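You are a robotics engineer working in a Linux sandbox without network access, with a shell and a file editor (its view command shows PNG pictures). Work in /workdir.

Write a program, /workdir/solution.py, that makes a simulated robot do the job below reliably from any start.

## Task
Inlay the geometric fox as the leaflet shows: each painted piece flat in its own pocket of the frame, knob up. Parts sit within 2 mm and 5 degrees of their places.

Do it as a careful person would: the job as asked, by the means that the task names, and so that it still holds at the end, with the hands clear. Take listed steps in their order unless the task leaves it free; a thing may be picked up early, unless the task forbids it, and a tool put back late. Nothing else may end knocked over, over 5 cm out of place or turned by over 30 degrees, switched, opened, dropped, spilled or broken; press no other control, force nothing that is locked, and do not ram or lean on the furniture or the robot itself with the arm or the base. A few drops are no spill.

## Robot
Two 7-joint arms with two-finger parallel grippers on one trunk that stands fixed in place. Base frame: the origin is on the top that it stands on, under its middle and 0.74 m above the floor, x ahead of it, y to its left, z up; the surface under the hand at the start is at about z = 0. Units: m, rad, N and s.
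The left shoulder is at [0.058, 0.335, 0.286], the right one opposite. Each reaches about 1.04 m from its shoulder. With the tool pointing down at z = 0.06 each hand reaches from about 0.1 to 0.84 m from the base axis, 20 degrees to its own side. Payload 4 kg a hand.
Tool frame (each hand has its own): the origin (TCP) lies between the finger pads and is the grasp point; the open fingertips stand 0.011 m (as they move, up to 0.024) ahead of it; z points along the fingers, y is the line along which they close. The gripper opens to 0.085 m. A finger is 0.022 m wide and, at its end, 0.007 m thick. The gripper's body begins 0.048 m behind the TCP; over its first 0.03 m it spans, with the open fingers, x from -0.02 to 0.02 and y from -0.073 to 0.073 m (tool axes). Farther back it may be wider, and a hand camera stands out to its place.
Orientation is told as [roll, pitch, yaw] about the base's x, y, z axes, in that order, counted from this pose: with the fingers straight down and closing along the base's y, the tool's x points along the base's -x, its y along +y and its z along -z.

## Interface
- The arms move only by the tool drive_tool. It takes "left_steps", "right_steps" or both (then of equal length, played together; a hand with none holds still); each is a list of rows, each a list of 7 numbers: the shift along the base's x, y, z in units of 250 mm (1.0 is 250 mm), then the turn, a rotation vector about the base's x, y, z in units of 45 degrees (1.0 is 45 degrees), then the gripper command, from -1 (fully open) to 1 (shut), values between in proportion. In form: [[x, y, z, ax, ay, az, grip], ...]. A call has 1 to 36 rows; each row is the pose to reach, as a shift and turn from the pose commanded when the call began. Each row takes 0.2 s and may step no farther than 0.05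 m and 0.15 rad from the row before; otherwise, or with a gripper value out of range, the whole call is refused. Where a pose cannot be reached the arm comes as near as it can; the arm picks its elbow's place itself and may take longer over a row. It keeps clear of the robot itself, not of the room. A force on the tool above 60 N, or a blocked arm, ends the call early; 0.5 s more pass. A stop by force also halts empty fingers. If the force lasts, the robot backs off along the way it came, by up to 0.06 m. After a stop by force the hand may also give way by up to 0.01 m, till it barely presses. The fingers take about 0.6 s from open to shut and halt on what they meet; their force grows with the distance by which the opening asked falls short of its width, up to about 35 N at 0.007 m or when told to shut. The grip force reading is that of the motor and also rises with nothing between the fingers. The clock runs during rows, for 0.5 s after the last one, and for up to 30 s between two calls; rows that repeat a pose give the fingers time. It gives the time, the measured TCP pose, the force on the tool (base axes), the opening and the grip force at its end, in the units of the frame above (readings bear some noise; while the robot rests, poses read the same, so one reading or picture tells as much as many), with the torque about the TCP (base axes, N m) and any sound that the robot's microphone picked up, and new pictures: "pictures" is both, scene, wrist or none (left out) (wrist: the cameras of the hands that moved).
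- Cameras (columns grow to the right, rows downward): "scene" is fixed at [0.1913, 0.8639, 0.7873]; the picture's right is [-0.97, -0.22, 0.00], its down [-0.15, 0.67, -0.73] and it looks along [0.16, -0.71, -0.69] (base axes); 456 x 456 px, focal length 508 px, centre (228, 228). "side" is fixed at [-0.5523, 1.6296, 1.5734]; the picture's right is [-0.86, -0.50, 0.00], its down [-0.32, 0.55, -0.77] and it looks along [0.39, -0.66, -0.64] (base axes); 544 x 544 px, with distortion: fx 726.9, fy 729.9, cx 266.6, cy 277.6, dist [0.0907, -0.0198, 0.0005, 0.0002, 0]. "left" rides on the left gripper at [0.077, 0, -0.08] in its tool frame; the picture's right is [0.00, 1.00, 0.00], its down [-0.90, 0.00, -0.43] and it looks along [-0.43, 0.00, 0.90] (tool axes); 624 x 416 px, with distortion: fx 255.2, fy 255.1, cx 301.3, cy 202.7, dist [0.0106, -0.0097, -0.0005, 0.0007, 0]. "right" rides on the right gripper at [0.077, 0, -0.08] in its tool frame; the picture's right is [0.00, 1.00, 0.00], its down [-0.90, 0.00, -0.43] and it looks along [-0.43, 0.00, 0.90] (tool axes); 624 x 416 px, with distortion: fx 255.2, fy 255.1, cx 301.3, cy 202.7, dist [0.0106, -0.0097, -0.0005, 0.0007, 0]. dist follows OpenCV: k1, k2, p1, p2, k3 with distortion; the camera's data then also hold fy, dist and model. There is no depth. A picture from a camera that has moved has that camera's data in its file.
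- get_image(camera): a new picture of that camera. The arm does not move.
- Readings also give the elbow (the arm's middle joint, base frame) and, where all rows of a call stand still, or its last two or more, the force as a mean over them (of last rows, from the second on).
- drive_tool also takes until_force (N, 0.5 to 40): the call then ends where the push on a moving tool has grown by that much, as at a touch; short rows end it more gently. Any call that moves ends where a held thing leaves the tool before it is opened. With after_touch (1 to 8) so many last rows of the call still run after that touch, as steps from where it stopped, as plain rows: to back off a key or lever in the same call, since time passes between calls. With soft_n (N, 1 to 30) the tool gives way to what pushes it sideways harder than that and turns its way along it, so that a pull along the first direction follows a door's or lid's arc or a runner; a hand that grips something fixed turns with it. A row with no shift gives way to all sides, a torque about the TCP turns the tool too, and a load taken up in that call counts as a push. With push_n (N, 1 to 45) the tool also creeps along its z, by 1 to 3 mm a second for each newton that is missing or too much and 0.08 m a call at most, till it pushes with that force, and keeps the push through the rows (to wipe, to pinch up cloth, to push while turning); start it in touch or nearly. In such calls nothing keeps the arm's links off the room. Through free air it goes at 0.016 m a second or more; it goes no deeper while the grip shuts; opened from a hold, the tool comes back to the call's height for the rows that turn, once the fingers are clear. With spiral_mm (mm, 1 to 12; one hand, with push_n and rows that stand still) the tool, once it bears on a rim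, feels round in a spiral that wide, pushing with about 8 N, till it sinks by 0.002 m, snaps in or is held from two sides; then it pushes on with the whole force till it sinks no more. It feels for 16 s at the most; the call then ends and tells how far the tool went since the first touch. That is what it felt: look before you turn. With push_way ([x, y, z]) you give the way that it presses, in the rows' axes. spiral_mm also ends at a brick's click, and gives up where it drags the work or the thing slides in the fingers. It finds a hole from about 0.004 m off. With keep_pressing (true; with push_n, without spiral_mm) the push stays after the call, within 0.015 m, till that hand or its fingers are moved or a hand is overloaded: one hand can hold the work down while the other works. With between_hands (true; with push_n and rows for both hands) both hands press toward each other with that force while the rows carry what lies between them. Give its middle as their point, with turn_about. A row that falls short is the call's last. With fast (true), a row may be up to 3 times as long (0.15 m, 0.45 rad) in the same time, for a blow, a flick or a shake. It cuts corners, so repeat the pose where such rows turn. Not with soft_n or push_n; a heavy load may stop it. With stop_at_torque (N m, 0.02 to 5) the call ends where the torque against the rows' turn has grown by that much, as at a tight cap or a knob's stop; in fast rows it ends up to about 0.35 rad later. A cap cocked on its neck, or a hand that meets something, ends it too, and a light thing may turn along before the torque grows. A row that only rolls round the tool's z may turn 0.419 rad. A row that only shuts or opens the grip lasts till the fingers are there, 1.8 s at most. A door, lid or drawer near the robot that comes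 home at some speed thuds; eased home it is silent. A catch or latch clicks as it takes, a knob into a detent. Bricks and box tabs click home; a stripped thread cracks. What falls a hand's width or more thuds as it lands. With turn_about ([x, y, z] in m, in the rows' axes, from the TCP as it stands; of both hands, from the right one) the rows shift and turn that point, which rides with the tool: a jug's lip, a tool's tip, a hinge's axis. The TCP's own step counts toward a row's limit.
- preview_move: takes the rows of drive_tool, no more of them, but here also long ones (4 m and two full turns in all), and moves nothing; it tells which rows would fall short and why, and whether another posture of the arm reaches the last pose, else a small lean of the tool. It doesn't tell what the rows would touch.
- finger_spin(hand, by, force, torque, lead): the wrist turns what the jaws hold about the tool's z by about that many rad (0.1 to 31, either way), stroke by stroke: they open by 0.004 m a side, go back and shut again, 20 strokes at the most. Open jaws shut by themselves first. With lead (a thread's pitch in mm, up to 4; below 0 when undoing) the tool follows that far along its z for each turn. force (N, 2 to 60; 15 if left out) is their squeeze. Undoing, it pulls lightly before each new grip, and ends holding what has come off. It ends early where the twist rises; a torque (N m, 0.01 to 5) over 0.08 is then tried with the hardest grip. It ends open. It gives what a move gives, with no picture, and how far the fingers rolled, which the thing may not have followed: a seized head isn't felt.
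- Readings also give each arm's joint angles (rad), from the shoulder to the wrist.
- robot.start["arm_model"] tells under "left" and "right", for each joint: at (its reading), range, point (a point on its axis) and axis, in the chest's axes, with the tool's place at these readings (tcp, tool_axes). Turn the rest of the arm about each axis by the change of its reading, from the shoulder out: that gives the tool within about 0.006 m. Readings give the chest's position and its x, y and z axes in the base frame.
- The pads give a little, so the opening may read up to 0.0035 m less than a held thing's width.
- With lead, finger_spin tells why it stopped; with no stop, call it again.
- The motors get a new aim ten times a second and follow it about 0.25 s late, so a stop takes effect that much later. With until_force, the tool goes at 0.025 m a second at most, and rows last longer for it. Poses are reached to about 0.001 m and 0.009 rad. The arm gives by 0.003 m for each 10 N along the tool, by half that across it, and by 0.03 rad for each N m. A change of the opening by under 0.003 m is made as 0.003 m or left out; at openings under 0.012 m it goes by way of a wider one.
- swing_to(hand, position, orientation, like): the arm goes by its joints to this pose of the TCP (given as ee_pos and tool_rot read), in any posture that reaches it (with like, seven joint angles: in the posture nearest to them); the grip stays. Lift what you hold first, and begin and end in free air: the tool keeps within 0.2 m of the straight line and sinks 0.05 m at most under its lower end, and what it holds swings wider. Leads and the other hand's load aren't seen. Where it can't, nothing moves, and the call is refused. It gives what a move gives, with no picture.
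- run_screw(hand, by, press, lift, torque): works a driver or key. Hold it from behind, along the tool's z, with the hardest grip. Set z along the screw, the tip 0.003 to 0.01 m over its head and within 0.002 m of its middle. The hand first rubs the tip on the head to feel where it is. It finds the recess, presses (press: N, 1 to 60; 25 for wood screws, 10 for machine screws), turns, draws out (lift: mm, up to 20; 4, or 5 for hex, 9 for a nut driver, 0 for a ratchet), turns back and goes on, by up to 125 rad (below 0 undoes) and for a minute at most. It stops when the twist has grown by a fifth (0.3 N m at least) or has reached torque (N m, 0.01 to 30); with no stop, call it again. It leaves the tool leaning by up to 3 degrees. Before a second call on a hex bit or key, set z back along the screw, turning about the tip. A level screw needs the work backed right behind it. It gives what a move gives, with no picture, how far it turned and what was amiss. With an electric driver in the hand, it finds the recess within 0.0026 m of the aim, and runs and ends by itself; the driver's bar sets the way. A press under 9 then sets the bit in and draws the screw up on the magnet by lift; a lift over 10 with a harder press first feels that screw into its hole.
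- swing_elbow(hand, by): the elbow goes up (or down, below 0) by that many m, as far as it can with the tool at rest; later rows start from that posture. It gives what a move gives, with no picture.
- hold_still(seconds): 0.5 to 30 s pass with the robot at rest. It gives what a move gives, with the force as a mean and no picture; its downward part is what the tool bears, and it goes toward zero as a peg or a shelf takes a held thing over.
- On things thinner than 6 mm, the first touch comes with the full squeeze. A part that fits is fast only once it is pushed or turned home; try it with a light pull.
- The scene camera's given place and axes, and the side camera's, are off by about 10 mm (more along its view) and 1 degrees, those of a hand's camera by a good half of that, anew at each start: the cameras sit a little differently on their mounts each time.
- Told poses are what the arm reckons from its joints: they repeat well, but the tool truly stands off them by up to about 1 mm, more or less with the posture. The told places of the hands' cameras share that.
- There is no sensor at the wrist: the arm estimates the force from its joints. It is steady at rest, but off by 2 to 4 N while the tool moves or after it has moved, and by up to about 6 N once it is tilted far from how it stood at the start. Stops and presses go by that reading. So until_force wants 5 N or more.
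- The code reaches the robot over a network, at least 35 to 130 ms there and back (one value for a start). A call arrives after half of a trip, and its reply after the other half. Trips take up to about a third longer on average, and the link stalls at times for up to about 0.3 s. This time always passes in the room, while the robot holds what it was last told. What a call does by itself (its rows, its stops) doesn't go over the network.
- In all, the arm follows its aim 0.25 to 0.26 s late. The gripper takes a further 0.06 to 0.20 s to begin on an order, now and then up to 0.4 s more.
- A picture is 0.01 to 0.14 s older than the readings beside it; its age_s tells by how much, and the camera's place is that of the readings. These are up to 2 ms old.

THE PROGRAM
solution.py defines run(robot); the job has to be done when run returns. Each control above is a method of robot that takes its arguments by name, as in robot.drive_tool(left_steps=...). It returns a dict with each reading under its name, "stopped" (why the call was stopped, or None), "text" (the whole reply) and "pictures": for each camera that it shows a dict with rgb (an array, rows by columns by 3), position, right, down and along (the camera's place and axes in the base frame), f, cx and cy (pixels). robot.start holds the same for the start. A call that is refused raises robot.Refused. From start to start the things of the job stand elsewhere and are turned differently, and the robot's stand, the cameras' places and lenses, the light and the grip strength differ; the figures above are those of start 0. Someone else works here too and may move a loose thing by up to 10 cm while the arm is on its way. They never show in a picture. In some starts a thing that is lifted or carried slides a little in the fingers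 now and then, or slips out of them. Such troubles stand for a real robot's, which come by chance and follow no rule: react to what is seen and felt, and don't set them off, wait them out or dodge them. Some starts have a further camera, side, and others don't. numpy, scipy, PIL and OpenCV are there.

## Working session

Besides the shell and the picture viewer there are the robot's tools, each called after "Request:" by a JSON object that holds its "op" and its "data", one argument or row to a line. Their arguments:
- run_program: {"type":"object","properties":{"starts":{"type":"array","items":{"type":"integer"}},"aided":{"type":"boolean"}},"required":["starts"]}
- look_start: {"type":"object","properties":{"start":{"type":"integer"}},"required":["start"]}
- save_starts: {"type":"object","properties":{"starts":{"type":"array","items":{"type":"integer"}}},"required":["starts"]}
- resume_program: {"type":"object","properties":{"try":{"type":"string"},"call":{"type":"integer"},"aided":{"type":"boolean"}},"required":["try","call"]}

Start 0 reads:
clock: 0.0
left_ee_pos: [0.3997, 0.5858, 0.326]
left_tool_rot: [0.0, 0.0, 0.0]
left_force: [0.0, 0.0, 0.0]
left_torque: [0.0, 0.0, 0.0]
left_width: 0.0852
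left_gripper_force: 0.1
left_joint angles: [-0.353, 0.284, 0.403, 1.478, -0.112, 1.401, -2.382]
left_elbow: [0.1709, 0.3769, 0.6889]
right_ee_pos: [0.3764, -0.0017, 0.2504]
right_tool_rot: [0.0, -0.002, 0.002]
right_force: [0.0, 0.0, 0.0]
right_torque: [0.0, 0.0, 0.0]
right_width: 0.0852
right_gripper_force: 0.0
right_joint angles: [0.792, 0.398, -0.012, 1.545, 0.005, 1.199, 2.337]
right_elbow: [0.178, -0.2179, 0.674]
chest position: [-0.0, 0.0, 0.2858]
chest axes: [[1.0, 0.0004, 0.0], [-0.0004, 1.0, 0.0], [0.0, 0.0, 1.0]]
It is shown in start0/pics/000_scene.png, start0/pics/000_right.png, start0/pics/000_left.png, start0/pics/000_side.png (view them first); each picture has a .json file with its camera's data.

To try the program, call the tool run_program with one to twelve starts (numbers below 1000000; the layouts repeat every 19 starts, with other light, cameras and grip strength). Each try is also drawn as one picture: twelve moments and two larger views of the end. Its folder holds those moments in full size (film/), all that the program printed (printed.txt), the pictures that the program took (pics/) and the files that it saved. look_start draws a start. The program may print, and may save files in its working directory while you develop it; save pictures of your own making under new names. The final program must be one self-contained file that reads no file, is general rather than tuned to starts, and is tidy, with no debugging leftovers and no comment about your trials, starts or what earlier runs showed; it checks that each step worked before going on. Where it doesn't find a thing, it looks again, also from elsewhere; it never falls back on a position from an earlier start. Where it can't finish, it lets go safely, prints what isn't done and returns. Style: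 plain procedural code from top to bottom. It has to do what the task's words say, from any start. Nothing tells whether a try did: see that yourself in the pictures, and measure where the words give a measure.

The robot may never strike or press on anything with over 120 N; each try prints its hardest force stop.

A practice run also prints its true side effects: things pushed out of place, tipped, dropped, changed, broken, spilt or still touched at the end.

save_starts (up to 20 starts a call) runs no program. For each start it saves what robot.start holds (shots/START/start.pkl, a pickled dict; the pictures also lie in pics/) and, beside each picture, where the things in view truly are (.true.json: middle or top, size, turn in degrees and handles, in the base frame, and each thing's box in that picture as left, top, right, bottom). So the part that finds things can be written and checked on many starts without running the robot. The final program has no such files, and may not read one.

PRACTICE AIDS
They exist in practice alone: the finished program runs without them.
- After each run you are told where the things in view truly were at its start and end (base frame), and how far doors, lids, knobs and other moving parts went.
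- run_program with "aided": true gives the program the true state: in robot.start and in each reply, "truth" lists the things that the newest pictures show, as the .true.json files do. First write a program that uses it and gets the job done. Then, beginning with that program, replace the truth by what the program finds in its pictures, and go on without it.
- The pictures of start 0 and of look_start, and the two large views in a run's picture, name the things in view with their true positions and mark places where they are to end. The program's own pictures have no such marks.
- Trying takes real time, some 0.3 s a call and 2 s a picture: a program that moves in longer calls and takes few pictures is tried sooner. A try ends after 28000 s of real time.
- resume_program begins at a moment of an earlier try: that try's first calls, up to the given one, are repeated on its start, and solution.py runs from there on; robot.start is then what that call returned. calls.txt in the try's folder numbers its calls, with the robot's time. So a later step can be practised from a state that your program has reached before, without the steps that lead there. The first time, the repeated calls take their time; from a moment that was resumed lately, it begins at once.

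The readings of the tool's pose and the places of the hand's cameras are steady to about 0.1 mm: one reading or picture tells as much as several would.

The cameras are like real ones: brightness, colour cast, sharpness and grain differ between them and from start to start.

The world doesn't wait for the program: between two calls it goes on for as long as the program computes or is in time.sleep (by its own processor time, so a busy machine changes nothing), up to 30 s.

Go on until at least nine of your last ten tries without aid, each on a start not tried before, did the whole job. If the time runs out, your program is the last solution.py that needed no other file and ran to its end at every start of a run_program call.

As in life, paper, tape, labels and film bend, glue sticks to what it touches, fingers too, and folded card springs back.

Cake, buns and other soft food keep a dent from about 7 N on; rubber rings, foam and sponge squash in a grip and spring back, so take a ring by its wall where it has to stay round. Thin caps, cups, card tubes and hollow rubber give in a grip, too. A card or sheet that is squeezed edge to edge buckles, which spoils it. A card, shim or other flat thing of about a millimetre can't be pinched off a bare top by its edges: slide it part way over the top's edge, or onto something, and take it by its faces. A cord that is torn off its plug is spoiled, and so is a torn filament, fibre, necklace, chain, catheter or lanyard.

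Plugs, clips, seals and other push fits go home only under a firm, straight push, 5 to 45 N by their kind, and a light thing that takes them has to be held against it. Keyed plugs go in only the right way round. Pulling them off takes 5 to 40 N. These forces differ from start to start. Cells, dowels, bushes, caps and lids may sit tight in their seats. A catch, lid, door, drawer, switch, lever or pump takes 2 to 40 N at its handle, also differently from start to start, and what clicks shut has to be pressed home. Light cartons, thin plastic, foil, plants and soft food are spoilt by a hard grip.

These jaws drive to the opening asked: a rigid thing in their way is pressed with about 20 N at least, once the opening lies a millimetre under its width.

```bash
cd /workdir; ls -laR . | head -50; cat start0/pics/*.json; nproc; python3 -c "import cv2, scipy, numpy; print(cv2.__version__, scipy.__version__, numpy.__version__)"
```

```text
.:
total 16
drwxr-xr-x  4 agent agent 4096 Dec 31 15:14 .
drwxr-xr-x 22 root  root  4096 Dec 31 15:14 ..
drwxr-xr-x  2 agent agent 4096 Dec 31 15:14 pics
drwxr-xr-x  3 agent agent 4096 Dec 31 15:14 start0

./pics:
total 8
drwxr-xr-x 2 agent agent 4096 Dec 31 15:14 .
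drwxr-xr-x 4 agent agent 4096 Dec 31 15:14 ..

./start0:
total 12
drwxr-xr-x 3 agent agent 4096 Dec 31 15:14 .
drwxr-xr-x 4 agent agent 4096 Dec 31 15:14 ..
drwxr-xr-x 2 agent agent 4096 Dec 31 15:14 pics

./start0/pics:
total 1408
drwxr-xr-x 2 agent agent   4096 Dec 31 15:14 .
drwxr-xr-x 3 agent agent   4096 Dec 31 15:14 ..
-rw-r--r-- 1 agent agent    276 Jan  1  1970 000_left.json
-rw-r--r-- 1 agent agent 327087 Jan  1  1970 000_left.png
-rw-r--r-- 1 agent agent    277 Jan  1  1970 000_right.json
-rw-r--r-- 1 agent agent 367037 Jan  1  1970 000_right.png
-rw-r--r-- 1 agent agent    198 Jan  1  1970 000_scene.json
-rw-r--r-- 1 agent agent 312921 Jan  1  1970 000_scene.png
-rw-r--r-- 1 agent agent    277 Jan  1  1970 000_side.json
-rw-r--r-- 1 agent agent 404821 Jan  1  1970 000_side.png
{"position": [0.3221, 0.5858, 0.4063], "right": [-0.0002, 1.0, -0.0011], "down": [0.9031, 0.0005, 0.4294], "along": [0.4294, -0.0009, -0.9031], "f": 255.2, "cx": 301.3, "cy": 202.7, "fy": 255.1, "dist": [0.0106, -0.0097, -0.0005, 0.0007, 0], "model": "radial", "age_s": 0.107}{"position": [0.2995, -0.0022, 0.3297], "right": [-0.0004, 1.0, -0.0006], "down": [0.9024, 0.0005, 0.4309], "along": [0.4309, -0.0003, -0.9024], "f": 255.2, "cx": 301.3, "cy": 202.7, "fy": 255.1, "dist": [0.0106, -0.0097, -0.0005, 0.0007, 0], "model": "radial", "age_s": 0.096}{"position": [0.1913, 0.8639, 0.7873], "right": [-0.9748, -0.223, 0.0], "down": [-0.1536, 0.6713, -0.7251], "along": [0.1617, -0.7069, -0.6886], "f": 507.8, "cx": 228.0, "cy": 228.0, "age_s": 0.111}{"position": [-0.5523, 1.6296, 1.5734], "right": [-0.8647, -0.5023, 0.0], "down": [-0.3213, 0.5532, -0.7686], "along": [0.386, -0.6646, -0.6398], "f": 726.9, "cx": 266.6, "cy": 277.6, "fy": 729.9, "dist": [0.0907, -0.0198, 0.0005, 0.0002, 0], "model":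 "radial", "age_s": 0.123}2
4.12.0 1.16.1 2.3.5
```

View /workdir/start0/pics/000_scene.png

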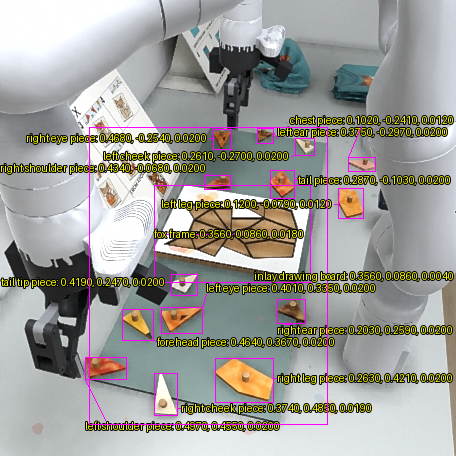

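View /workdir/start0/pics/000_right.png

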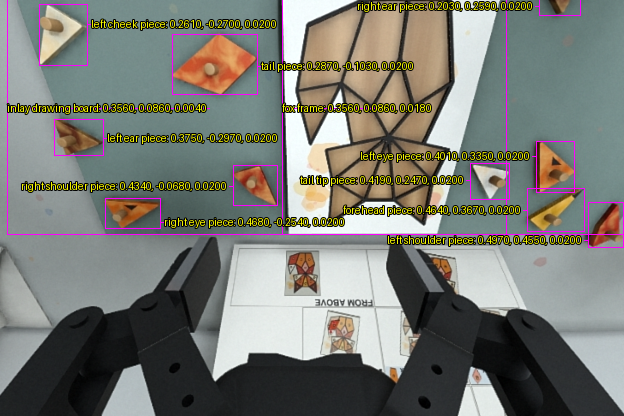

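View /workdir/start0/pics/000_left.png

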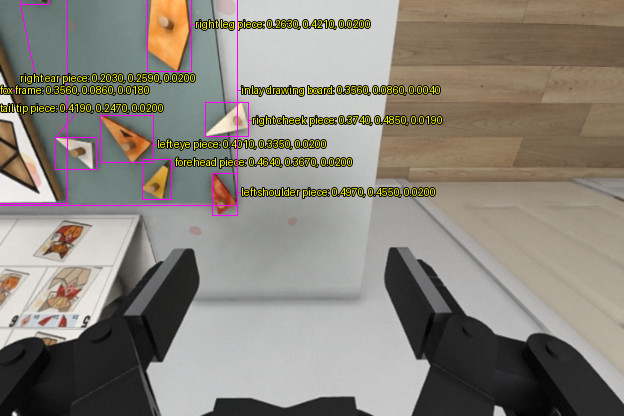

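View /workdir/start0/pics/000_side.png

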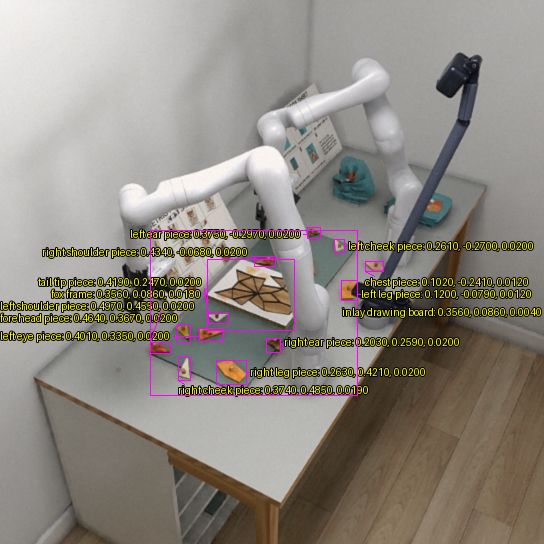

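Request:
{"op": "save_starts", "data": {
  "starts": [0,1,2,3,4,5,6,7,8,9,10,11,12,13,14,15,16,17,18]
}}

```text
shots/0: start.pkl, pics/000_scene.true.json, pics/000_right.true.json, pics/000_left.true.json, pics/000_side.true.json
shots/1: start.pkl, pics/000_scene.true.json, pics/000_right.true.json, pics/000_left.true.json, pics/000_side.true.json
shots/2: start.pkl, pics/000_scene.true.json, pics/000_right.true.json, pics/000_left.true.json, pics/000_side.true.json
shots/3: start.pkl, pics/000_scene.true.json, pics/000_right.true.json, pics/000_left.true.json, pics/000_side.true.json
shots/4: start.pkl, pics/000_scene.true.json, pics/000_right.true.json, pics/000_left.true.json, pics/000_side.true.json
shots/5: start.pkl, pics/000_scene.true.json, pics/000_right.true.json, pics/000_left.true.json, pics/000_side.true.json
shots/6: start.pkl, pics/000_scene.true.json, pics/000_right.true.json, pics/000_left.true.json, pics/000_side.true.json
shots/7: start.pkl, pics/000_scene.true.json, pics/000_right.true.json, pics/000_left.true.json, pics/000_side.true.json
shots/8: start.pkl, pics/000_scene.true.json, pics/000_right.true.json, pics/000_left.true.json, pics/000_side.true.json
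shots/9: start.pkl, pics/000_scene.true.json, pics/000_right.true.json, pics/000_left.true.json, pics/000_side.true.json
shots/10: start.pkl, pics/000_scene.true.json, pics/000_right.true.json, pics/000_left.true.json, pics/000_side.true.json
shots/11: start.pkl, pics/000_scene.true.json, pics/000_right.true.json, pics/000_left.true.json, pics/000_side.true.json
shots/12: start.pkl, pics/000_scene.true.json, pics/000_right.true.json, pics/000_left.true.json, pics/000_side.true.json
shots/13: start.pkl, pics/000_scene.true.json, pics/000_right.true.json, pics/000_left.true.json, pics/000_side.true.json
shots/14: start.pkl, pics/000_scene.true.json, pics/000_right.true.json, pics/000_left.true.json, pics/000_side.true.json
shots/15: start.pkl, pics/000_scene.true.json, pics/000_right.true.json, pics/000_left.true.json, pics/000_side.true.json
shots/16: start.pkl, pics/000_scene.true.json, pics/000_right.true.json, pics/000_left.true.json, pics/000_side.true.json
shots/17: start.pkl, pics/000_scene.true.json, pics/000_right.true.json, pics/000_left.true.json, pics/000_side.true.json
shots/18: start.pkl, pics/000_scene.true.json, pics/000_right.true.json, pics/000_left.true.json, pics/000_side.true.json
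```

```bash
cd /workdir; ls shots/0/pics shots/1/pics; cat shots/0/pics/000_scene.true.json; python3 -c "
import pickle
d=pickle.load(open('shots/0/start.pkl','rb'))
for k,v in d.items():
    if k=='pictures':
        for c,p in v.items(): print(c,{a:(b if a!='rgb' else b.shape) for a,b in p.items()})
    else: print(k,v)
"
```

```text
shots/0/pics:
000_left.json
000_left.png
000_left.true.json
000_right.json
000_right.png
000_right.true.json
000_scene.json
000_scene.png
000_scene.true.json
000_side.json
000_side.png
000_side.true.json

shots/1/pics:
000_left.json
000_left.png
000_left.true.json
000_right.json
000_right.png
000_right.true.json
000_scene.json
000_scene.png
000_scene.true.json
000_side.json
000_side.png
000_side.true.json
{"time_s": 0.0, "things": [{"name": "fox frame", "centre": [0.356, 0.086, 0.018], "size": [0.216, 0.292, 0.019], "yaw": -90.0, "tilt": 0, "foot_top_z": [0.008, 0.027], "box": [154, 185, 310, 282]}, {"name": "left ear piece", "centre": [0.375, -0.297, 0.02], "size": [0.041, 0.055, 0.024], "yaw": -35.0, "tilt": 0, "foot_top_z": [0.008, 0.032], "box": [257, 128, 273, 143]}, {"name": "right ear piece", "centre": [0.203, 0.259, 0.02], "size": [0.041, 0.055, 0.024], "yaw": 78.0, "tilt": 0, "foot_top_z": [0.008, 0.032], "box": [277, 299, 305, 323]}, {"name": "forehead piece", "centre": [0.464, 0.367, 0.02], "size": [0.034, 0.069, 0.024], "yaw": -125.0, "tilt": 0, "foot_top_z": [0.008, 0.032], "box": [122, 309, 153, 340]}, {"name": "left eye piece", "centre": [0.401, 0.335, 0.02], "size": [0.057, 0.073, 0.024], "yaw": -81.0, "tilt": 0, "foot_top_z": [0.008, 0.032], "box": [161, 307, 202, 333]}, {"name": "right eye piece", "centre": [0.468, -0.254, 0.02], "size": [0.057, 0.073, 0.024], "yaw": -136.0, "tilt": 0, "foot_top_z": [0.008, 0.032], "box":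 [213, 129, 231, 149]}, {"name": "left cheek piece", "centre": [0.261, -0.27, 0.02], "size": [0.062, 0.048, 0.024], "yaw": -18.0, "tilt": 0, "foot_top_z": [0.008, 0.032], "box": [295, 138, 314, 155]}, {"name": "right cheek piece", "centre": [0.374, 0.485, 0.019], "size": [0.062, 0.048, 0.024], "yaw": 87.0, "tilt": 16, "foot_top_z": [-0.001, 0.04], "box": [154, 373, 177, 415]}, {"name": "chest piece", "centre": [0.102, -0.241, 0.012], "size": [0.042, 0.072, 0.024], "yaw": 88.0, "tilt": 0, "foot_top_z": [0.0, 0.024], "box": [348, 157, 375, 171]}, {"name": "left shoulder piece", "centre": [0.497, 0.455, 0.02], "size": [0.053, 0.06, 0.024], "yaw": -46.0, "tilt": 0, "foot_top_z": [0.008, 0.032], "box": [85, 357, 126, 379]}, {"name": "right shoulder piece", "centre": [0.434, -0.068, 0.02], "size": [0.053, 0.06, 0.024], "yaw": 95.0, "tilt": 0, "foot_top_z": [0.008, 0.032], "box": [204, 175, 230, 189]}, {"name": "left leg piece", "centre": [0.12, -0.079, 0.012], "size": [0.057, 0.096, 0.024], "yaw": 0.0, "tilt": 0, "foot_top_z": [0.0, 0.024], "box": [338, 188, 363, 218]}, {"name": "right leg piece", "centre": [0.263, 0.421, 0.02], "size": [0.057, 0.096, 0.024], "yaw": -92.0, "tilt": 0, "foot_top_z": [0.008, 0.032], "box": [215, 358, 273, 402]}, {"name": "tail piece", "centre": [0.287, -0.103, 0.02], "size": [0.065, 0.077, 0.024], "yaw": 51.0, "tilt": 0, "foot_top_z": [0.008, 0.032], "box": [270, 170, 294, 198]}, {"name": "tail tip piece", "centre": [0.419, 0.247, 0.02], "size": [0.042, 0.056, 0.024], "yaw": 155.0, "tilt": 0, "foot_top_z": [0.008, 0.032], "box": [171, 274, 197, 295]}, {"name": "inlay drawing board", "centre": [0.356, 0.086, 0.004], "size": [0.79, 0.32, 0.008], "yaw": -90.0, "tilt": 0, "foot_top_z": [0.0, 0.008], "box": [89, 127, 327, 424]}]}stopped None
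text clock: 0.0
left_ee_pos: [0.3997, 0.5858, 0.326]
left_tool_rot: [0.0, 0.0, 0.0]
left_force: [0.0, 0.0, 0.0]
left_torque: [0.0, 0.0, 0.0]
left_width: 0.0852
left_gripper_force: 0.1
left_joint angles: [-0.353, 0.284, 0.403, 1.478, -0.112, 1.401, -2.382]
left_elbow: [0.1709, 0.3769, 0.6889]
right_ee_pos: [0.3764, -0.0017, 0.2504]
right_tool_rot: [0.0, -0.002, 0.002]
right_force: [0.0, 0.0, 0.0]
right_torque: [0.0, 0.0, 0.0]
right_width: 0.0852
right_gripper_force: 0.0
right_joint angles: [0.792, 0.398, -0.012, 1.545, 0.005, 1.199, 2.337]
right_elbow: [0.178, -0.2179, 0.674]
chest position: [-0.0, 0.0, 0.2858]
chest axes: [[1.0, 0.0004, 0.0], [-0.0004, 1.0, 0.0], [0.0, 0.0, 1.0]]
clock 0.0
left_ee_pos [0.3997, 0.5858, 0.326]
left_tool_rot [0.0, 0.0, 0.0]
left_force [0.0, 0.0, 0.0]
left_torque [0.0, 0.0, 0.0]
left_width 0.0852
left_gripper_force 0.1
left_joint angles [-0.353, 0.284, 0.403, 1.478, -0.112, 1.401, -2.382]
left_elbow [0.1709, 0.3769, 0.6889]
right_ee_pos [0.3764, -0.0017, 0.2504]
right_tool_rot [0.0, -0.002, 0.002]
right_force [0.0, 0.0, 0.0]
right_torque [0.0, 0.0, 0.0]
right_width 0.0852
right_gripper_force 0.0
right_joint angles [0.792, 0.398, -0.012, 1.545, 0.005, 1.199, 2.337]
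right_elbow [0.178, -0.2179, 0.674]
chest position [-0.0, 0.0, 0.2858]
chest axes [[1.0, 0.0004, 0.0], [-0.0004, 1.0, 0.0], [0.0, 0.0, 1.0]]
scene {'position': array([0.1913, 0.8639, 0.7873]), 'right': array([-0.9748, -0.223 ,  0.    ]), 'down': array([-0.1536,  0.6713, -0.7251]), 'along': array([ 0.1617, -0.7069, -0.6886]), 'f': 507.8, 'cx': 228.0, 'cy': 228.0, 'age_s': 0.111, 'rgb': (456, 456, 3)}
right {'position': array([ 0.2995, -0.0022,  0.3297]), 'right': array([-4.e-04,  1.e+00, -6.e-04]), 'down': array([9.024e-01, 5.000e-04, 4.309e-01]), 'along': array([ 4.309e-01, -3.000e-04, -9.024e-01]), 'f': 255.2, 'cx': 301.3, 'cy': 202.7, 'fy': 255.1, 'dist': array([ 0.0106, -0.0097, -0.0005,  0.0007,  0.    ]), 'model': 'radial', 'age_s': 0.096, 'rgb': (416, 624, 3)}
left {'position': array([0.3221, 0.5858, 0.4063]), 'right': array([-2.0e-04,  1.0e+00, -1.1e-03]), 'down': array([9.031e-01, 5.000e-04, 4.294e-01]), 'along': array([ 4.294e-01, -9.000e-04, -9.031e-01]), 'f': 255.2, 'cx': 301.3, 'cy': 202.7, 'fy': 255.1, 'dist': array([ 0.0106, -0.0097, -0.0005,  0.0007,  0.    ]), 'model': 'radial', 'age_s': 0.107, 'rgb': (416, 624, 3)}
side {'position': array([-0.5523,  1.6296,  1.5734]), 'right': array([-0.8647, -0.5023,  0.    ]), 'down': array([-0.3213,  0.5532, -0.7686]), 'along': array([ 0.386 , -0.6646, -0.6398]), 'f': 726.9, 'cx': 266.6, 'cy': 277.6, 'fy': 729.9, 'dist': array([ 0.0907, -0.0198,  0.0005,  0.0002,  0.    ]), 'model': 'radial', 'age_s': 0.123, 'rgb': (544, 544, 3)}
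arm_model {'left': {'at': [-0.35186, 0.28414, 0.40335, 1.47847, -0.11135, 1.40202, -2.3822], 'range': [[-3.05433, 3.05433], [-2.19911, 2.19911], [-3.05433, 3.05433], [0.03491, 2.53073], [-3.05433, 3.05433], [-2.04204, 2.04204], [-3.05433, 3.05433]], 'point': [[0.06, 0.33, -0.1283], [0.0581, 0.335, 0.0], [0.1113, 0.3614, 0.202], [0.171, 0.377, 0.4032], [0.3242, 0.5138, 0.3675], [0.4, 0.5856, 0.3496], [0.4, 0.5855, 0.1822]], 'axis': [[0.0, 0.0, -1.0], [-0.3447, 0.9387, 0.0], [0.2632, 0.0966, 0.9599], [-0.6708, 0.7335, 0.11], [0.7147, 0.6789, -0.1682], [-0.6886, 0.7251, 0.0006], [-0.0006, 0.0002, -1.0]], 'slides': [False, False, False, False, False, False, False], 'tcp': [0.4, 0.5856, 0.0401], 'tool_axes': [[-1.0, -0.0001, 0.0006], [-0.0001, 1.0, 0.0002], [-0.0006, 0.0002, -1.0]]}, 'right': {'at': [0.79255, 0.39706, -0.01152, 1.54479, 0.00506, 1.19852, 2.337], 'range': [[-3.05433, 3.05433], [-2.19911, 2.19911], [-3.05433, 3.05433], [0.03491, 2.53073], [-3.05433, 3.05433], [-2.04204, 2.04204], [-3.05433, 3.05433]], 'point': [[0.06, -0.33, -0.1283], [0.0638, -0.3338, 0.0], [0.1255, -0.2803, 0.194], [0.178, -0.2179, 0.3881], [0.3081, -0.0735, 0.3125], [0.3764, -0.0022, 0.2741], [0.3764, -0.002, 0.1066]], 'axis': [[0.0, 0.0, 1.0], [-0.7122, 0.702, 0.0], [-0.2715, -0.2754, -0.9222], [-0.7196, 0.6944, 0.0044], [-0.6459, -0.6717, 0.3627], [-0.7209, 0.6931, -0.0002], [-0.0009, -0.0006, 1.0]], 'slides': [False, False, False, False, False, False, False], 'tcp': [0.3765, -0.0019, -0.0354], 'tool_axes': [[-1.0, -0.0005, -0.0009], [-0.0005, 1.0, 0.0006], [0.0009, 0.0006, -1.0]]}}
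```

```bash
cd /workdir; mkdir -p dev v; cat > dev/summ.py <<'E'
import pickle,json,glob,numpy as np
for s in range(19):
    d=pickle.load(open(f'shots/{s}/start.pkl','rb'))
    T={}
    for f in glob.glob(f'shots/{s}/pics/*.true.json'):
        for t in json.load(open(f))['things']: T[t['name']]=t
    print('==',s,list(d['pictures']),d['left_ee_pos'],d['right_ee_pos'],d['left_tool_rot'],d['right_tool_rot'],d['chest position'], d['pictures']['scene']['position'], d['pictures']['left']['f'],d['pictures']['left']['rgb'].shape)
    for n,t in T.items():
        print('   ',n,t['centre'],t['size'],t['yaw'],t['tilt'],t['foot_top_z'])
E
python3 dev/summ.py > v/summ.txt; grep -E "==|frame|board" v/summ.txt; grep -c piece v/summ.txt; grep -vE "==|frame|board|piece" v/summ.txt
python3 - <<'E'
from PIL import Image
ims=[Image.open(f'/workdir/shots/{s}/pics/000_scene.png') for s in range(19)]
print([i.size for i in ims])
for k in range(0,19,6):
    M=Image.new('RGB',(3*560,2*560))
    for j,i in enumerate(ims[k:k+6]): M.paste(i.resize((560,560),Image.LANCZOS),((j%3)*560,(j//3)*560))
    M.save(f'/workdir/v/scenes{k}.png')
E
```

```text
== 0 ['scene', 'right', 'left', 'side'] [0.3997, 0.5858, 0.326] [0.3764, -0.0017, 0.2504] [0.0, 0.0, 0.0] [0.0, -0.002, 0.002] [-0.0, 0.0, 0.2858] [0.1913 0.8639 0.7873] 255.2 (416, 624, 3)
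    fox frame [0.356, 0.086, 0.018] [0.216, 0.292, 0.019] -90.0 0 [0.008, 0.027]
    inlay drawing board [0.356, 0.086, 0.004] [0.79, 0.32, 0.008] -90.0 0 [0.0, 0.008]
== 1 ['scene', 'right', 'left', 'side'] [0.4355, 0.1477, 0.3424] [0.428, -0.1684, 0.263] [0.0, 0.0, 0.0] [0.0, 0.0, 0.002] [-0.0003, -0.0, 0.2857] [-0.2801 -0.985   0.9441] 255.2 (416, 624, 3)
    fox frame [0.353, -0.1, 0.018] [0.216, 0.292, 0.019] -90.0 0 [0.008, 0.027]
== 2 ['scene', 'right', 'left', 'side'] [0.4212, 0.1841, 0.3547] [0.4376, -0.1413, 0.3206] [0.0, 0.0, -0.002] [0.002, 0.0, -0.007] [0.0, 0.0, 0.2859] [0.204  0.6429 0.6739] 255.2 (416, 624, 3)
    fox frame [0.353, -0.1, 0.018] [0.216, 0.292, 0.019] -90.0 0 [0.008, 0.027]
== 3 ['scene', 'right', 'left', 'side'] [0.5019, 0.4961, 0.3017] [0.3761, -0.0161, 0.3002] [0.0, 0.0, 0.0] [0.002, -0.002, 0.0] [-0.0001, 0.0001, 0.286] [ 0.5411 -0.8169  0.6792] 255.2 (416, 624, 3)
    fox frame [0.353, 0.0, 0.018] [0.216, 0.292, 0.019] -90.0 0 [0.008, 0.027]
    inlay drawing board [0.353, 0.0, 0.004] [0.79, 0.32, 0.008] -90.0 0 [0.0, 0.008]
== 4 ['scene', 'right', 'left', 'side'] [0.3565, 0.5283, 0.3469] [0.3757, 0.0236, 0.3187] [0.002, 0.0, -0.002] [0.002, -0.002, 0.0] [0.0001, -0.0, 0.2858] [-0.348   0.877   1.0419] 255.2 (416, 624, 3)
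    fox frame [0.356, 0.095, 0.018] [0.216, 0.292, 0.019] -90.0 0 [0.008, 0.027]
    inlay drawing board [0.356, 0.095, 0.004] [0.79, 0.32, 0.008] -90.0 0 [0.0, 0.008]
== 5 ['scene', 'right', 'left', 'side'] [0.535, 0.4705, 0.2936] [0.5358, -0.0891, 0.2929] [0.002, 0.0, -0.001] [0.0, -0.002, -0.001] [0.0002, 0.0001, 0.2857] [-0.9507  1.2808  1.4736] 255.2 (416, 624, 3)
    fox frame [0.352, -0.013, 0.018] [0.216, 0.292, 0.019] -90.0 0 [0.008, 0.027]
== 6 ['scene', 'right', 'left', 'side'] [0.4572, 0.5361, 0.2628] [0.3748, 0.018, 0.3208] [0.002, -0.001, 0.0] [0.0, 0.002, -0.002] [-0.0001, -0.0001, 0.2858] [ 0.2813 -0.7249  0.6304] 255.2 (416, 624, 3)
    fox frame [0.353, 0.1, 0.018] [0.216, 0.292, 0.019] -90.0 0 [0.008, 0.027]
    inlay drawing board [0.353, 0.1, 0.004] [0.79, 0.32, 0.008] -90.0 0 [0.0, 0.008]
== 7 ['scene', 'right', 'left', 'side'] [0.4174, 0.4676, 0.3476] [0.3758, 0.0219, 0.3248] [0.0, 0.0, 0.0] [0.0, 0.0, 0.0] [-0.0001, 0.0001, 0.2858] [-0.4421  1.5951  1.5497] 255.2 (416, 624, 3)
    fox frame [0.353, 0.1, 0.018] [0.216, 0.292, 0.019] -90.0 0 [0.008, 0.027]
    inlay drawing board [0.353, 0.1, 0.004] [0.79, 0.32, 0.008] -90.0 0 [0.0, 0.008]
== 8 ['scene', 'right', 'left', 'side'] [0.4615, 0.287, 0.2676] [0.4445, -0.1184, 0.2667] [0.0, 0.0, 0.002] [0.0, 0.0, 0.002] [-0.0, 0.0001, 0.2856] [-0.1023  0.3604  0.8984] 255.2 (416, 624, 3)
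    fox frame [0.3, -0.037, 0.018] [0.216, 0.292, 0.019] -89.0 0 [0.008, 0.027]
== 9 ['scene', 'right', 'left', 'side'] [0.448, 0.1048, 0.3133] [0.3306, -0.7215, 0.2692] [0.0, 0.0, 0.002] [-0.002, 0.0, 0.0] [0.0001, 0.0001, 0.2858] [ 0.0756 -0.9963  0.7234] 255.2 (416, 624, 3)
    fox frame [0.352, -0.202, 0.018] [0.216, 0.292, 0.019] -91.0 0 [0.008, 0.027]
140
    leaflet [0.633, -0.1, 0.133] [0.42, 0.193, 0.265] -90.0 0 [0.0, 0.265]
    leaflet [0.632, -0.11, 0.133] [0.42, 0.193, 0.265] -90.0 0 [0.0, 0.265]
    leaflet [0.634, -0.001, 0.133] [0.42, 0.193, 0.265] -90.0 0 [0.0, 0.265]
    leaflet [0.583, -0.05, 0.133] [0.42, 0.193, 0.265] -90.0 0 [0.0, 0.265]
[(456, 456), (456, 456), (456, 456), (456, 456), (456, 456), (456, 456), (456, 456), (456, 456), (456, 456), (456, 456), (456, 456), (456, 456), (456, 456), (456, 456), (456, 456), (456, 456), (456, 456), (456, 456), (456, 456)]Traceback (most recent call last):
  File "/workdir/dev/summ.py", line 9, in <module>
    print('   ',n,t['centre'],t['size'],t['yaw'],t['tilt'],t['foot_top_z'])
                              ~^^^^^^^^
KeyError: 'size'
```

View /workdir/v/scenes0.png

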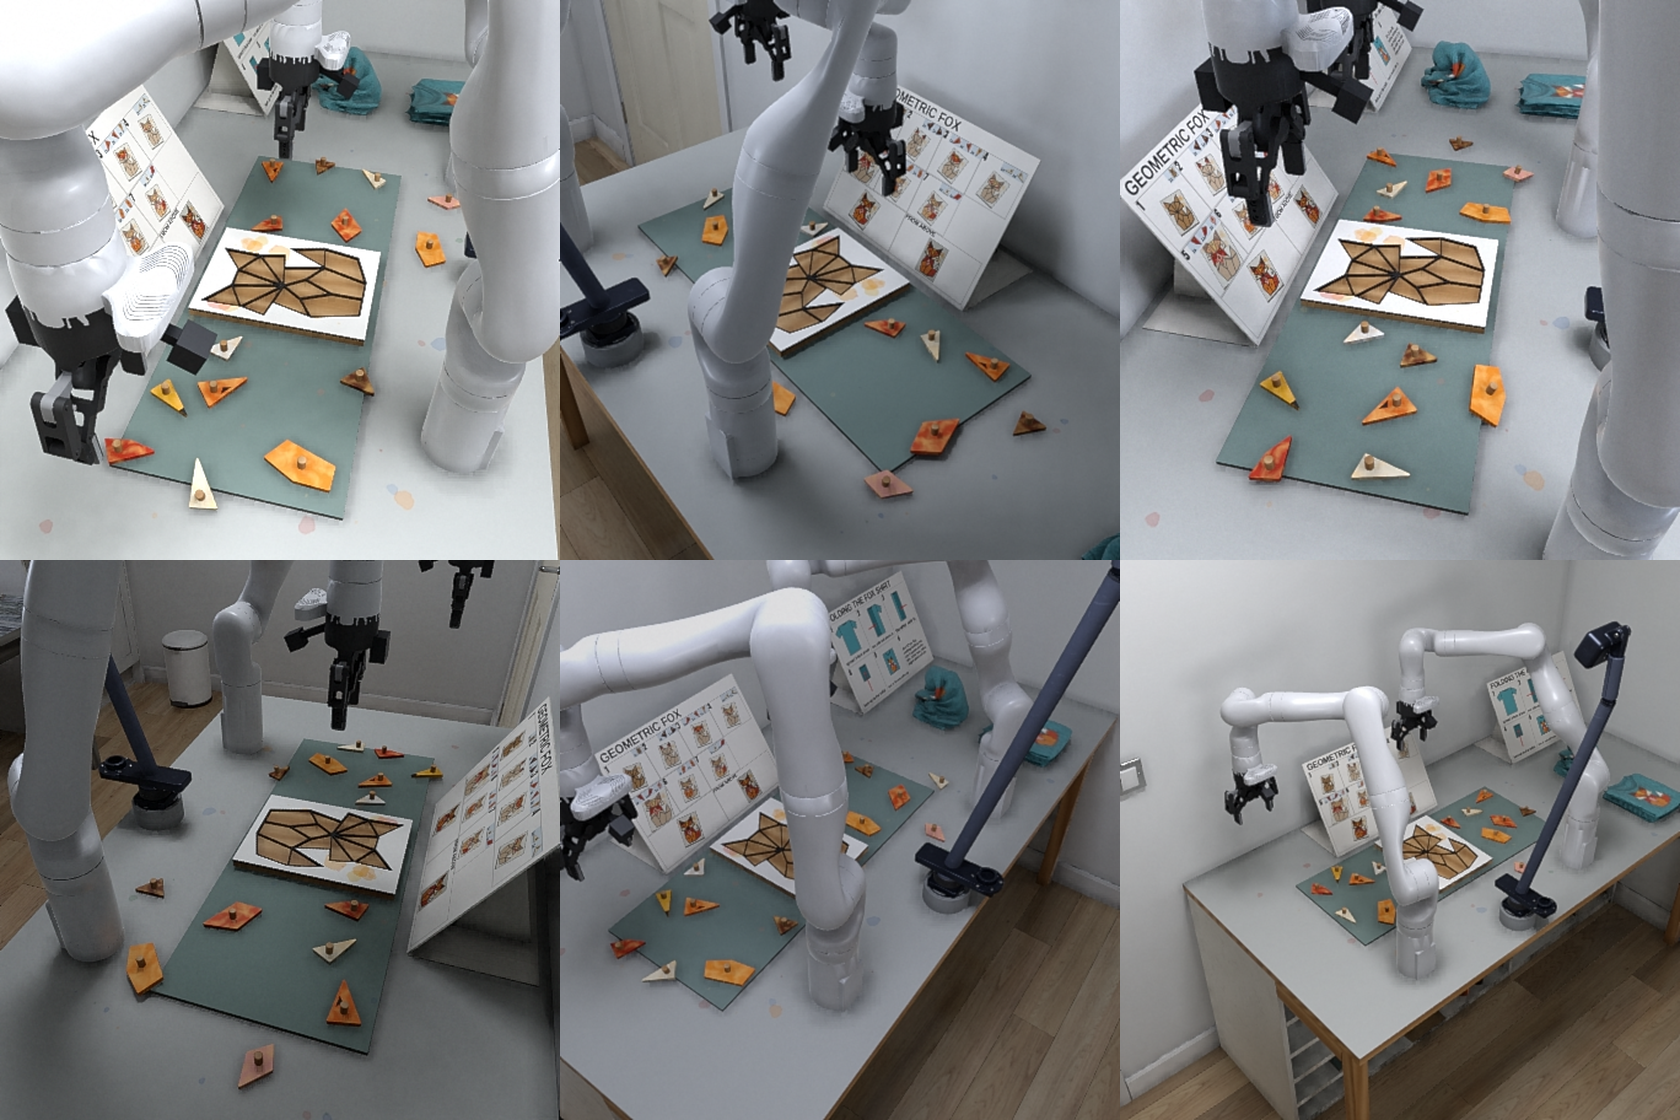

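```bash
cd /workdir; sed -i "s/print('   ',n,t\['centre'\].*/print('   ',n,t.get('centre'),t.get('size'),t.get('yaw'),t.get('tilt'),t.get('foot_top_z'), '' if 'size' in t else t)/" dev/summ.py; python3 dev/summ.py > v/summ.txt; grep -E "==|frame" v/summ.txt | tail -20;  grep -vE "==|frame|board|piece" v/summ.txt; echo; awk '/^==/{s=$2} /piece/{print s, $0}' v/summ.txt | grep -vE " 0 \[0.008, 0.032\]| 0 \[-?0.0, 0.024\]"
python3 - <<'E'
import re,ast
import numpy as np
P=[]
for l in open('/workdir/v/summ.txt'):
    if l.startswith('=='): s=int(l.split()[1])
    if 'piece' in l:
        m=re.search(r'\[.*?\]',l); P.append([s]+ast.literal_eval(m.group(0)))
P=np.array(P)
for s in range(19):
    Q=P[P[:,0]==s]; D=np.linalg.norm(Q[:,None,1:3]-Q[None,:,1:3],axis=2)+np.eye(len(Q)); print(s,len(Q),Q[:,1:3].min(0),Q[:,1:3].max(0),D.min().round(3))
import matplotlib; matplotlib.use('Agg'); import matplotlib.pyplot as plt
plt.figure(figsize=(12,6)); plt.scatter(-P[:,2],P[:,1],c=P[:,0],cmap='tab20'); plt.plot([.33,-.33],[.06,.06],'ks'); plt.axis('equal'); plt.grid(); plt.savefig('/workdir/v/a.png')
E
```

```text
== 9 ['scene', 'right', 'left', 'side'] [0.448, 0.1048, 0.3133] [0.3306, -0.7215, 0.2692] [0.0, 0.0, 0.002] [-0.002, 0.0, 0.0] [0.0001, 0.0001, 0.2858] [ 0.0756 -0.9963  0.7234] 255.2 (416, 624, 3)
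    fox frame [0.352, -0.202, 0.018] [0.216, 0.292, 0.019] -91.0 0 [0.008, 0.027] 
== 10 ['scene', 'right', 'left', 'side'] [0.4662, 0.4846, 0.2768] [0.3766, 0.0092, 0.2792] [0.0, 0.0, 0.0] [0.002, -0.002, 0.0] [-0.0001, -0.0001, 0.2858] [-0.2947  0.6587  1.288 ] 255.2 (416, 624, 3)
    fox frame [0.303, 0.05, 0.018] [0.216, 0.292, 0.019] -90.0 0 [0.008, 0.027] 
== 11 ['scene', 'right', 'left', 'side'] [0.442, 0.3166, 0.3054] [0.3763, -0.0042, 0.3243] [0.0, -0.003, 0.003] [0.002, -0.002, 0.0] [-0.0, -0.0001, 0.2858] [ 0.5539 -0.6231  0.8473] 255.2 (416, 624, 3)
    fox frame [0.353, 0.0, 0.018] [0.216, 0.292, 0.019] -90.0 0 [0.008, 0.027] 
== 12 ['scene', 'right', 'left', 'side'] [0.4104, 0.5242, 0.2774] [0.3754, 0.0308, 0.2665] [0.0, 0.0, 0.0] [0.0, -0.002, 0.0] [-0.0001, 0.0001, 0.2857] [-0.4232  0.8965  1.5533] 255.2 (416, 624, 3)
    fox frame [0.303, 0.05, 0.018] [0.216, 0.292, 0.019] -90.0 0 [0.008, 0.027] 
== 13 ['scene', 'right', 'left', 'side'] [0.5045, 0.3726, 0.2728] [0.3754, -0.0207, 0.3218] [0.0, -0.002, 0.0] [0.0, -0.002, 0.002] [-0.0, 0.0002, 0.2856] [ 0.512  -0.6113  0.9008] 255.2 (416, 624, 3)
    fox frame [0.353, 0.0, 0.018] [0.216, 0.292, 0.019] -90.0 0 [0.008, 0.027] 
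== 14 ['scene', 'right', 'left', 'side'] [0.4443, 0.6071, 0.2731] [0.3757, 0.0008, 0.3474] [0.0, 0.0, 0.0] [0.002, 0.0, 0.002] [0.0002, 0.0, 0.2856] [-0.5029  1.093   1.4342] 255.2 (416, 624, 3)
    fox frame [0.303, 0.05, 0.018] [0.216, 0.292, 0.019] -90.0 0 [0.008, 0.027] 
== 15 ['scene', 'right', 'left', 'side'] [0.4632, 0.2844, 0.3245] [0.4553, -0.0636, 0.2892] [0.0, -0.001, 0.0] [0.0, 0.0, 0.0] [0.0001, -0.0, 0.2858] [-0.1884 -0.5588  0.8745] 255.2 (416, 624, 3)
    fox frame [0.303, -0.05, 0.018] [0.216, 0.292, 0.019] -90.0 0 [0.008, 0.027] 
== 16 ['scene', 'right', 'left', 'side'] [0.5008, 0.2109, 0.2949] [0.4955, -0.2238, 0.308] [0.0, 0.0, 0.002] [0.002, 0.0, 0.0] [-0.0, -0.0001, 0.286] [0.3708 0.5993 0.785 ] 255.2 (416, 624, 3)
    fox frame [0.353, -0.1, 0.018] [0.216, 0.292, 0.019] -90.0 0 [0.008, 0.027] 
== 17 ['scene', 'right', 'left', 'side'] [0.4908, 0.3902, 0.266] [0.3676, -0.0802, 0.3413] [0.0, -0.002, 0.0] [0.0, 0.0, 0.0] [0.0001, -0.0001, 0.2858] [ 0.5118 -0.8164  0.6365] 255.2 (416, 624, 3)
    fox frame [0.353, 0.0, 0.018] [0.216, 0.292, 0.019] -90.0 0 [0.008, 0.027] 
== 18 ['scene', 'right', 'left', 'side'] [0.4932, 0.3874, 0.2587] [0.3676, -0.078, 0.3213] [0.002, 0.0, 0.0] [0.0, 0.0, 0.0] [0.0001, 0.0001, 0.2858] [-0.4539  0.8019  1.5085] 255.2 (416, 624, 3)
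    fox frame [0.353, 0.0, 0.018] [0.216, 0.292, 0.019] -90.0 0 [0.008, 0.027] 
    leaflet [0.633, -0.1, 0.133] [0.42, 0.193, 0.265] -90.0 0 [0.0, 0.265] 
    leaflet [0.632, -0.11, 0.133] [0.42, 0.193, 0.265] -90.0 0 [0.0, 0.265] 
    leaflet [0.634, -0.001, 0.133] [0.42, 0.193, 0.265] -90.0 0 [0.0, 0.265] 
    leaflet [0.583, -0.05, 0.133] [0.42, 0.193, 0.265] -90.0 0 [0.0, 0.265] 
    fox t-shirt [0.383, -0.958, 0.036] None None None None {'name': 'fox t-shirt', 'centre': [0.383, -0.958, 0.036], 'corners': [[0.287, -0.94, 0.011], [0.435, -1.063, 0.005], [0.475, -0.986, 0.013], [0.322, -0.855, 0.006]], 'top_z': 0.125, 'own_corners': [[0.304, -0.957, 0.002], [0.376, -0.947, 0.002], [0.431, -1.05, 0.001], [0.328, -0.875, 0.001]], 'lies_open': 0.19, 'neck': [0.466, -0.971, 0.005]}
    leaflet [0.583, 0.05, 0.133] [0.42, 0.193, 0.265] -90.0 0 [0.0, 0.265] 
    leaflet [0.585, 0.037, 0.133] [0.42, 0.193, 0.265] -90.0 0 [0.0, 0.265] 
    leaflet [0.582, -0.065, 0.133] [0.42, 0.193, 0.265] -91.0 0 [0.0, 0.265] 
    leaflet [0.631, -0.07, 0.133] [0.42, 0.193, 0.265] -89.0 0 [0.0, 0.265] 

0     right cheek piece [0.374, 0.485, 0.019] [0.062, 0.048, 0.024] 87.0 16 [-0.001, 0.04] 
1     right ear piece [0.18, 0.138, 0.017] [0.041, 0.055, 0.024] 172.0 17 [-0.001, 0.035] 
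1     chest piece [0.183, -0.513, 0.015] [0.042, 0.072, 0.024] 39.0 14 [-0.004, 0.035] 
2     chest piece [0.186, -0.461, 0.019] [0.042, 0.072, 0.024] -63.0 13 [-0.002, 0.04] 
2     right leg piece [0.189, 0.123, 0.019] [0.057, 0.096, 0.024] 19.0 18 [-0.005, 0.044] 
3     right ear piece [0.181, 0.216, 0.017] [0.041, 0.055, 0.024] -6.0 16 [-0.001, 0.035] 
3     left leg piece [0.168, -0.363, 0.017] [0.057, 0.096, 0.024] -156.0 7 [0.0, 0.034] 
4     right cheek piece [0.349, 0.5, 0.018] [0.062, 0.048, 0.024] -154.0 11 [0.0, 0.037] 
4     left shoulder piece [0.452, 0.496, 0.019] [0.053, 0.06, 0.024] -10.0 14 [-0.001, 0.039] 
6     left cheek piece [0.263, -0.303, 0.018] [0.062, 0.048, 0.024] 104.0 14 [-0.002, 0.039] 
7     tail piece [0.237, -0.308, 0.018] [0.065, 0.077, 0.024] 31.0 8 [0.0, 0.037] 
8     right leg piece [0.118, 0.183, 0.017] [0.057, 0.096, 0.024] -20.0 8 [0.0, 0.035] 
9     left ear piece [0.347, -0.609, 0.017] [0.041, 0.055, 0.024] -12.0 15 [-0.002, 0.037] 
9     right cheek piece [0.35, 0.199, 0.019] [0.062, 0.048, 0.024] -171.0 15 [0.0, 0.038] 
9     chest piece [0.211, -0.604, 0.018] [0.042, 0.072, 0.024] -84.0 18 [-0.002, 0.037] 
9     right leg piece [0.189, 0.063, 0.019] [0.057, 0.096, 0.024] 38.0 12 [-0.004, 0.041] 
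9     tail piece [0.145, -0.461, 0.016] [0.065, 0.077, 0.024] -74.0 5 [0.0, 0.032] 
10     right ear piece [0.118, 0.213, 0.015] [0.041, 0.055, 0.024] -27.0 13 [-0.005, 0.034] 
11     forehead piece [0.534, 0.337, 0.017] [0.034, 0.069, 0.024] 98.0 9 [0.0, 0.034] 
11     right cheek piece [0.325, 0.397, 0.02] [0.062, 0.048, 0.024] 148.0 21 [-0.004, 0.045] 
11     chest piece [0.211, -0.398, 0.02] [0.042, 0.072, 0.024] 179.0 13 [0.0, 0.04] 
11     left shoulder piece [0.426, 0.408, 0.018] [0.053, 0.06, 0.024] 81.0 12 [0.0, 0.036] 
12     chest piece [0.179, -0.36, 0.017] [0.042, 0.072, 0.024] 127.0 14 [-0.004, 0.038] 
12     left leg piece [0.135, -0.14, 0.019] [0.057, 0.096, 0.024] -124.0 8 [0.0, 0.038] 
13     left cheek piece [0.184, -0.326, 0.018] [0.062, 0.048, 0.024] -166.0 11 [0.0, 0.037] 
14     left ear piece [0.276, -0.362, 0.016] [0.041, 0.055, 0.024] -45.0 20 [-0.007, 0.039] 
15     left shoulder piece [0.471, 0.351, 0.018] [0.053, 0.06, 0.024] 174.0 14 [0.0, 0.037] 
16     right cheek piece [0.313, 0.312, 0.016] [0.062, 0.048, 0.024] -18.0 16 [-0.005, 0.036] 
16     left shoulder piece [0.406, 0.304, 0.018] [0.053, 0.06, 0.024] 175.0 14 [-0.001, 0.038] 
16     tail piece [0.182, -0.466, 0.018] [0.065, 0.077, 0.024] -165.0 14 [-0.004, 0.039] 
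18     right eye piece [0.466, -0.402, 0.019] [0.057, 0.073, 0.024] 145.0 11 [-0.002, 0.04] 
18     left shoulder piece [0.522, 0.357, 0.018] [0.053, 0.06, 0.024] -178.0 15 [-0.001, 0.037] 
18     left leg piece [0.186, -0.187, 0.019] [0.057, 0.096, 0.024] 123.0 10 [-0.002, 0.04] 
0 14 [ 0.102 -0.297] [0.497 0.485] 0.071
1 14 [ 0.152 -0.554] [0.474 0.278] 0.07
2 14 [ 0.186 -0.566] [0.477 0.28 ] 0.087
3 14 [ 0.093 -0.455] [0.502 0.381] 0.085
4 14 [ 0.118 -0.335] [0.49 0.5 ] 0.07
5 14 [ 0.131 -0.39 ] [0.465 0.36 ] 0.071
6 14 [ 0.12  -0.314] [0.506 0.472] 0.091
7 14 [ 0.104 -0.308] [0.493 0.491] 0.074
8 14 [ 0.118 -0.516] [0.414 0.318] 0.071
9 14 [ 0.145 -0.609] [0.462 0.199] 0.076
10 14 [-0.013 -0.382] [0.456 0.442] 0.071
11 14 [ 0.07  -0.398] [0.534 0.408] 0.084
12 14 [-0.049 -0.36 ] [0.414 0.438] 0.07
13 14 [ 0.184 -0.443] [0.489 0.372] 0.061
14 14 [-0.012 -0.362] [0.439 0.419] 0.089
15 14 [-0.004 -0.44 ] [0.471 0.351] 0.071
16 14 [ 0.113 -0.544] [0.464 0.312] 0.07
17 14 [ 0.026 -0.47 ] [0.509 0.385] 0.077
18 14 [ 0.048 -0.402] [0.522 0.402] 0.09Traceback (most recent call last):
  File "<stdin>", line 11, in <module>
ModuleNotFoundError: No module named 'matplotlib'
```

Request:
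{"op": "look_start", "data": {
  "start": 9
}}

```text
clock: 0.0
left_ee_pos: [0.448, 0.1048, 0.3133]
left_tool_rot: [0.0, 0.0, 0.002]
left_force: [0.0, 0.0, 0.0]
left_torque: [0.0, 0.0, 0.0]
left_width: 0.0852
left_gripper_force: 0.1
left_joint angles: [0.14, 0.398, -0.583, 1.408, 0.218, 1.4, 2.419]
left_elbow: [0.2191, 0.314, 0.6751]
right_ee_pos: [0.3306, -0.7215, 0.2692]
right_tool_rot: [-0.002, 0.0, 0.0]
right_force: [0.0, 0.0, 0.0]
right_torque: [0.0, 0.0, 0.0]
right_width: 0.0852
right_gripper_force: 0.1
right_joint angles: [-0.646, 0.447, 0.499, 1.449, -0.216, 1.3, -1.979]
right_elbow: [0.2041, -0.446, 0.6641]
chest position: [0.0001, 0.0001, 0.2858]
chest axes: [[1.0, 0.0004, 0.0], [-0.0004, 1.0, 0.0], [0.0, 0.0, 1.0]]
pictures: runs/002_start9/pics/000_scene.png, runs/002_start9/pics/000_right.png, runs/002_start9/pics/000_left.png, runs/002_start9/pics/000_side.png
```

```bash
cd /workdir; python3 - <<'E'
from PIL import Image
for cam in ['right','left']:
  ims=[Image.open(f'/workdir/shots/{s}/pics/000_{cam}.png') for s in range(19)]
  for k in range(0,19,9):
    M=Image.new('RGB',(3*624,3*416))
    for j,i in enumerate(ims[k:k+9]): M.paste(i,((j%3)*624,(j//3)*416))
    M.save(f'/workdir/v/{cam}{k}.png')
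E
awk '/^==/{s=$2} /piece/{print s, $0}' v/summ.txt | grep -E "\[(-0\.[0-9]+|0\.0[0-9]+|0\.1[0-4][0-9]?), .*\] \[0.0[3-6]"; pip list 2>/dev/null; which gcc g++
```

```text
0     chest piece [0.102, -0.241, 0.012] [0.042, 0.072, 0.024] 88.0 0 [0.0, 0.024] 
0     left leg piece [0.12, -0.079, 0.012] [0.057, 0.096, 0.024] 0.0 0 [0.0, 0.024] 
3     left ear piece [0.093, -0.194, 0.012] [0.041, 0.055, 0.024] 88.0 0 [0.0, 0.024] 
4     chest piece [0.118, -0.162, 0.012] [0.042, 0.072, 0.024] -111.0 0 [0.0, 0.024] 
5     chest piece [0.131, -0.17, 0.012] [0.042, 0.072, 0.024] -100.0 0 [0.0, 0.024] 
6     chest piece [0.12, -0.201, 0.012] [0.042, 0.072, 0.024] 174.0 0 [0.0, 0.024] 
7     chest piece [0.112, -0.226, 0.012] [0.042, 0.072, 0.024] 167.0 0 [0.0, 0.024] 
7     left leg piece [0.104, -0.068, 0.012] [0.057, 0.096, 0.024] -28.0 0 [0.0, 0.024] 
8     right leg piece [0.118, 0.183, 0.017] [0.057, 0.096, 0.024] -20.0 8 [0.0, 0.035] 
9     tail piece [0.145, -0.461, 0.016] [0.065, 0.077, 0.024] -74.0 5 [0.0, 0.032] 
10     left ear piece [0.091, -0.075, 0.012] [0.041, 0.055, 0.024] 10.0 0 [0.0, 0.024] 
10     right ear piece [0.118, 0.213, 0.015] [0.041, 0.055, 0.024] -27.0 13 [-0.005, 0.034] 
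10     left cheek piece [0.079, -0.192, 0.012] [0.062, 0.048, 0.024] -82.0 0 [0.0, 0.024] 
10     chest piece [-0.013, -0.229, 0.012] [0.042, 0.072, 0.024] 24.0 0 [0.0, 0.024] 
11     left leg piece [0.07, -0.198, 0.012] [0.057, 0.096, 0.024] 39.0 0 [0.0, 0.024] 
12     left ear piece [-0.049, -0.225, 0.012] [0.041, 0.055, 0.024] -144.0 0 [0.0, 0.024] 
12     left leg piece [0.135, -0.14, 0.019] [0.057, 0.096, 0.024] -124.0 8 [0.0, 0.038] 
14     chest piece [-0.012, -0.154, 0.012] [0.042, 0.072, 0.024] 83.0 0 [0.0, 0.024] 
15     chest piece [-0.004, -0.252, 0.012] [0.042, 0.072, 0.024] -92.0 0 [0.0, 0.024] 
15     left leg piece [0.055, -0.16, 0.012] [0.057, 0.096, 0.024] 51.0 0 [0.0, 0.024] 
16     chest piece [0.113, -0.228, 0.012] [0.042, 0.072, 0.024] 148.0 0 [0.0, 0.024] 
17     chest piece [0.026, -0.096, 0.012] [0.042, 0.072, 0.024] 120.0 0 [0.0, 0.024] 
18     chest piece [0.048, -0.204, 0.012] [0.042, 0.072, 0.024] 117.0 0 [0.0, 0.024] which: no gcc in (/usr/local/sbin:/usr/local/bin:/usr/sbin:/usr/bin:/sbin:/bin)
which: no g++ in (/usr/local/sbin:/usr/local/bin:/usr/sbin:/usr/bin:/sbin:/bin)
```

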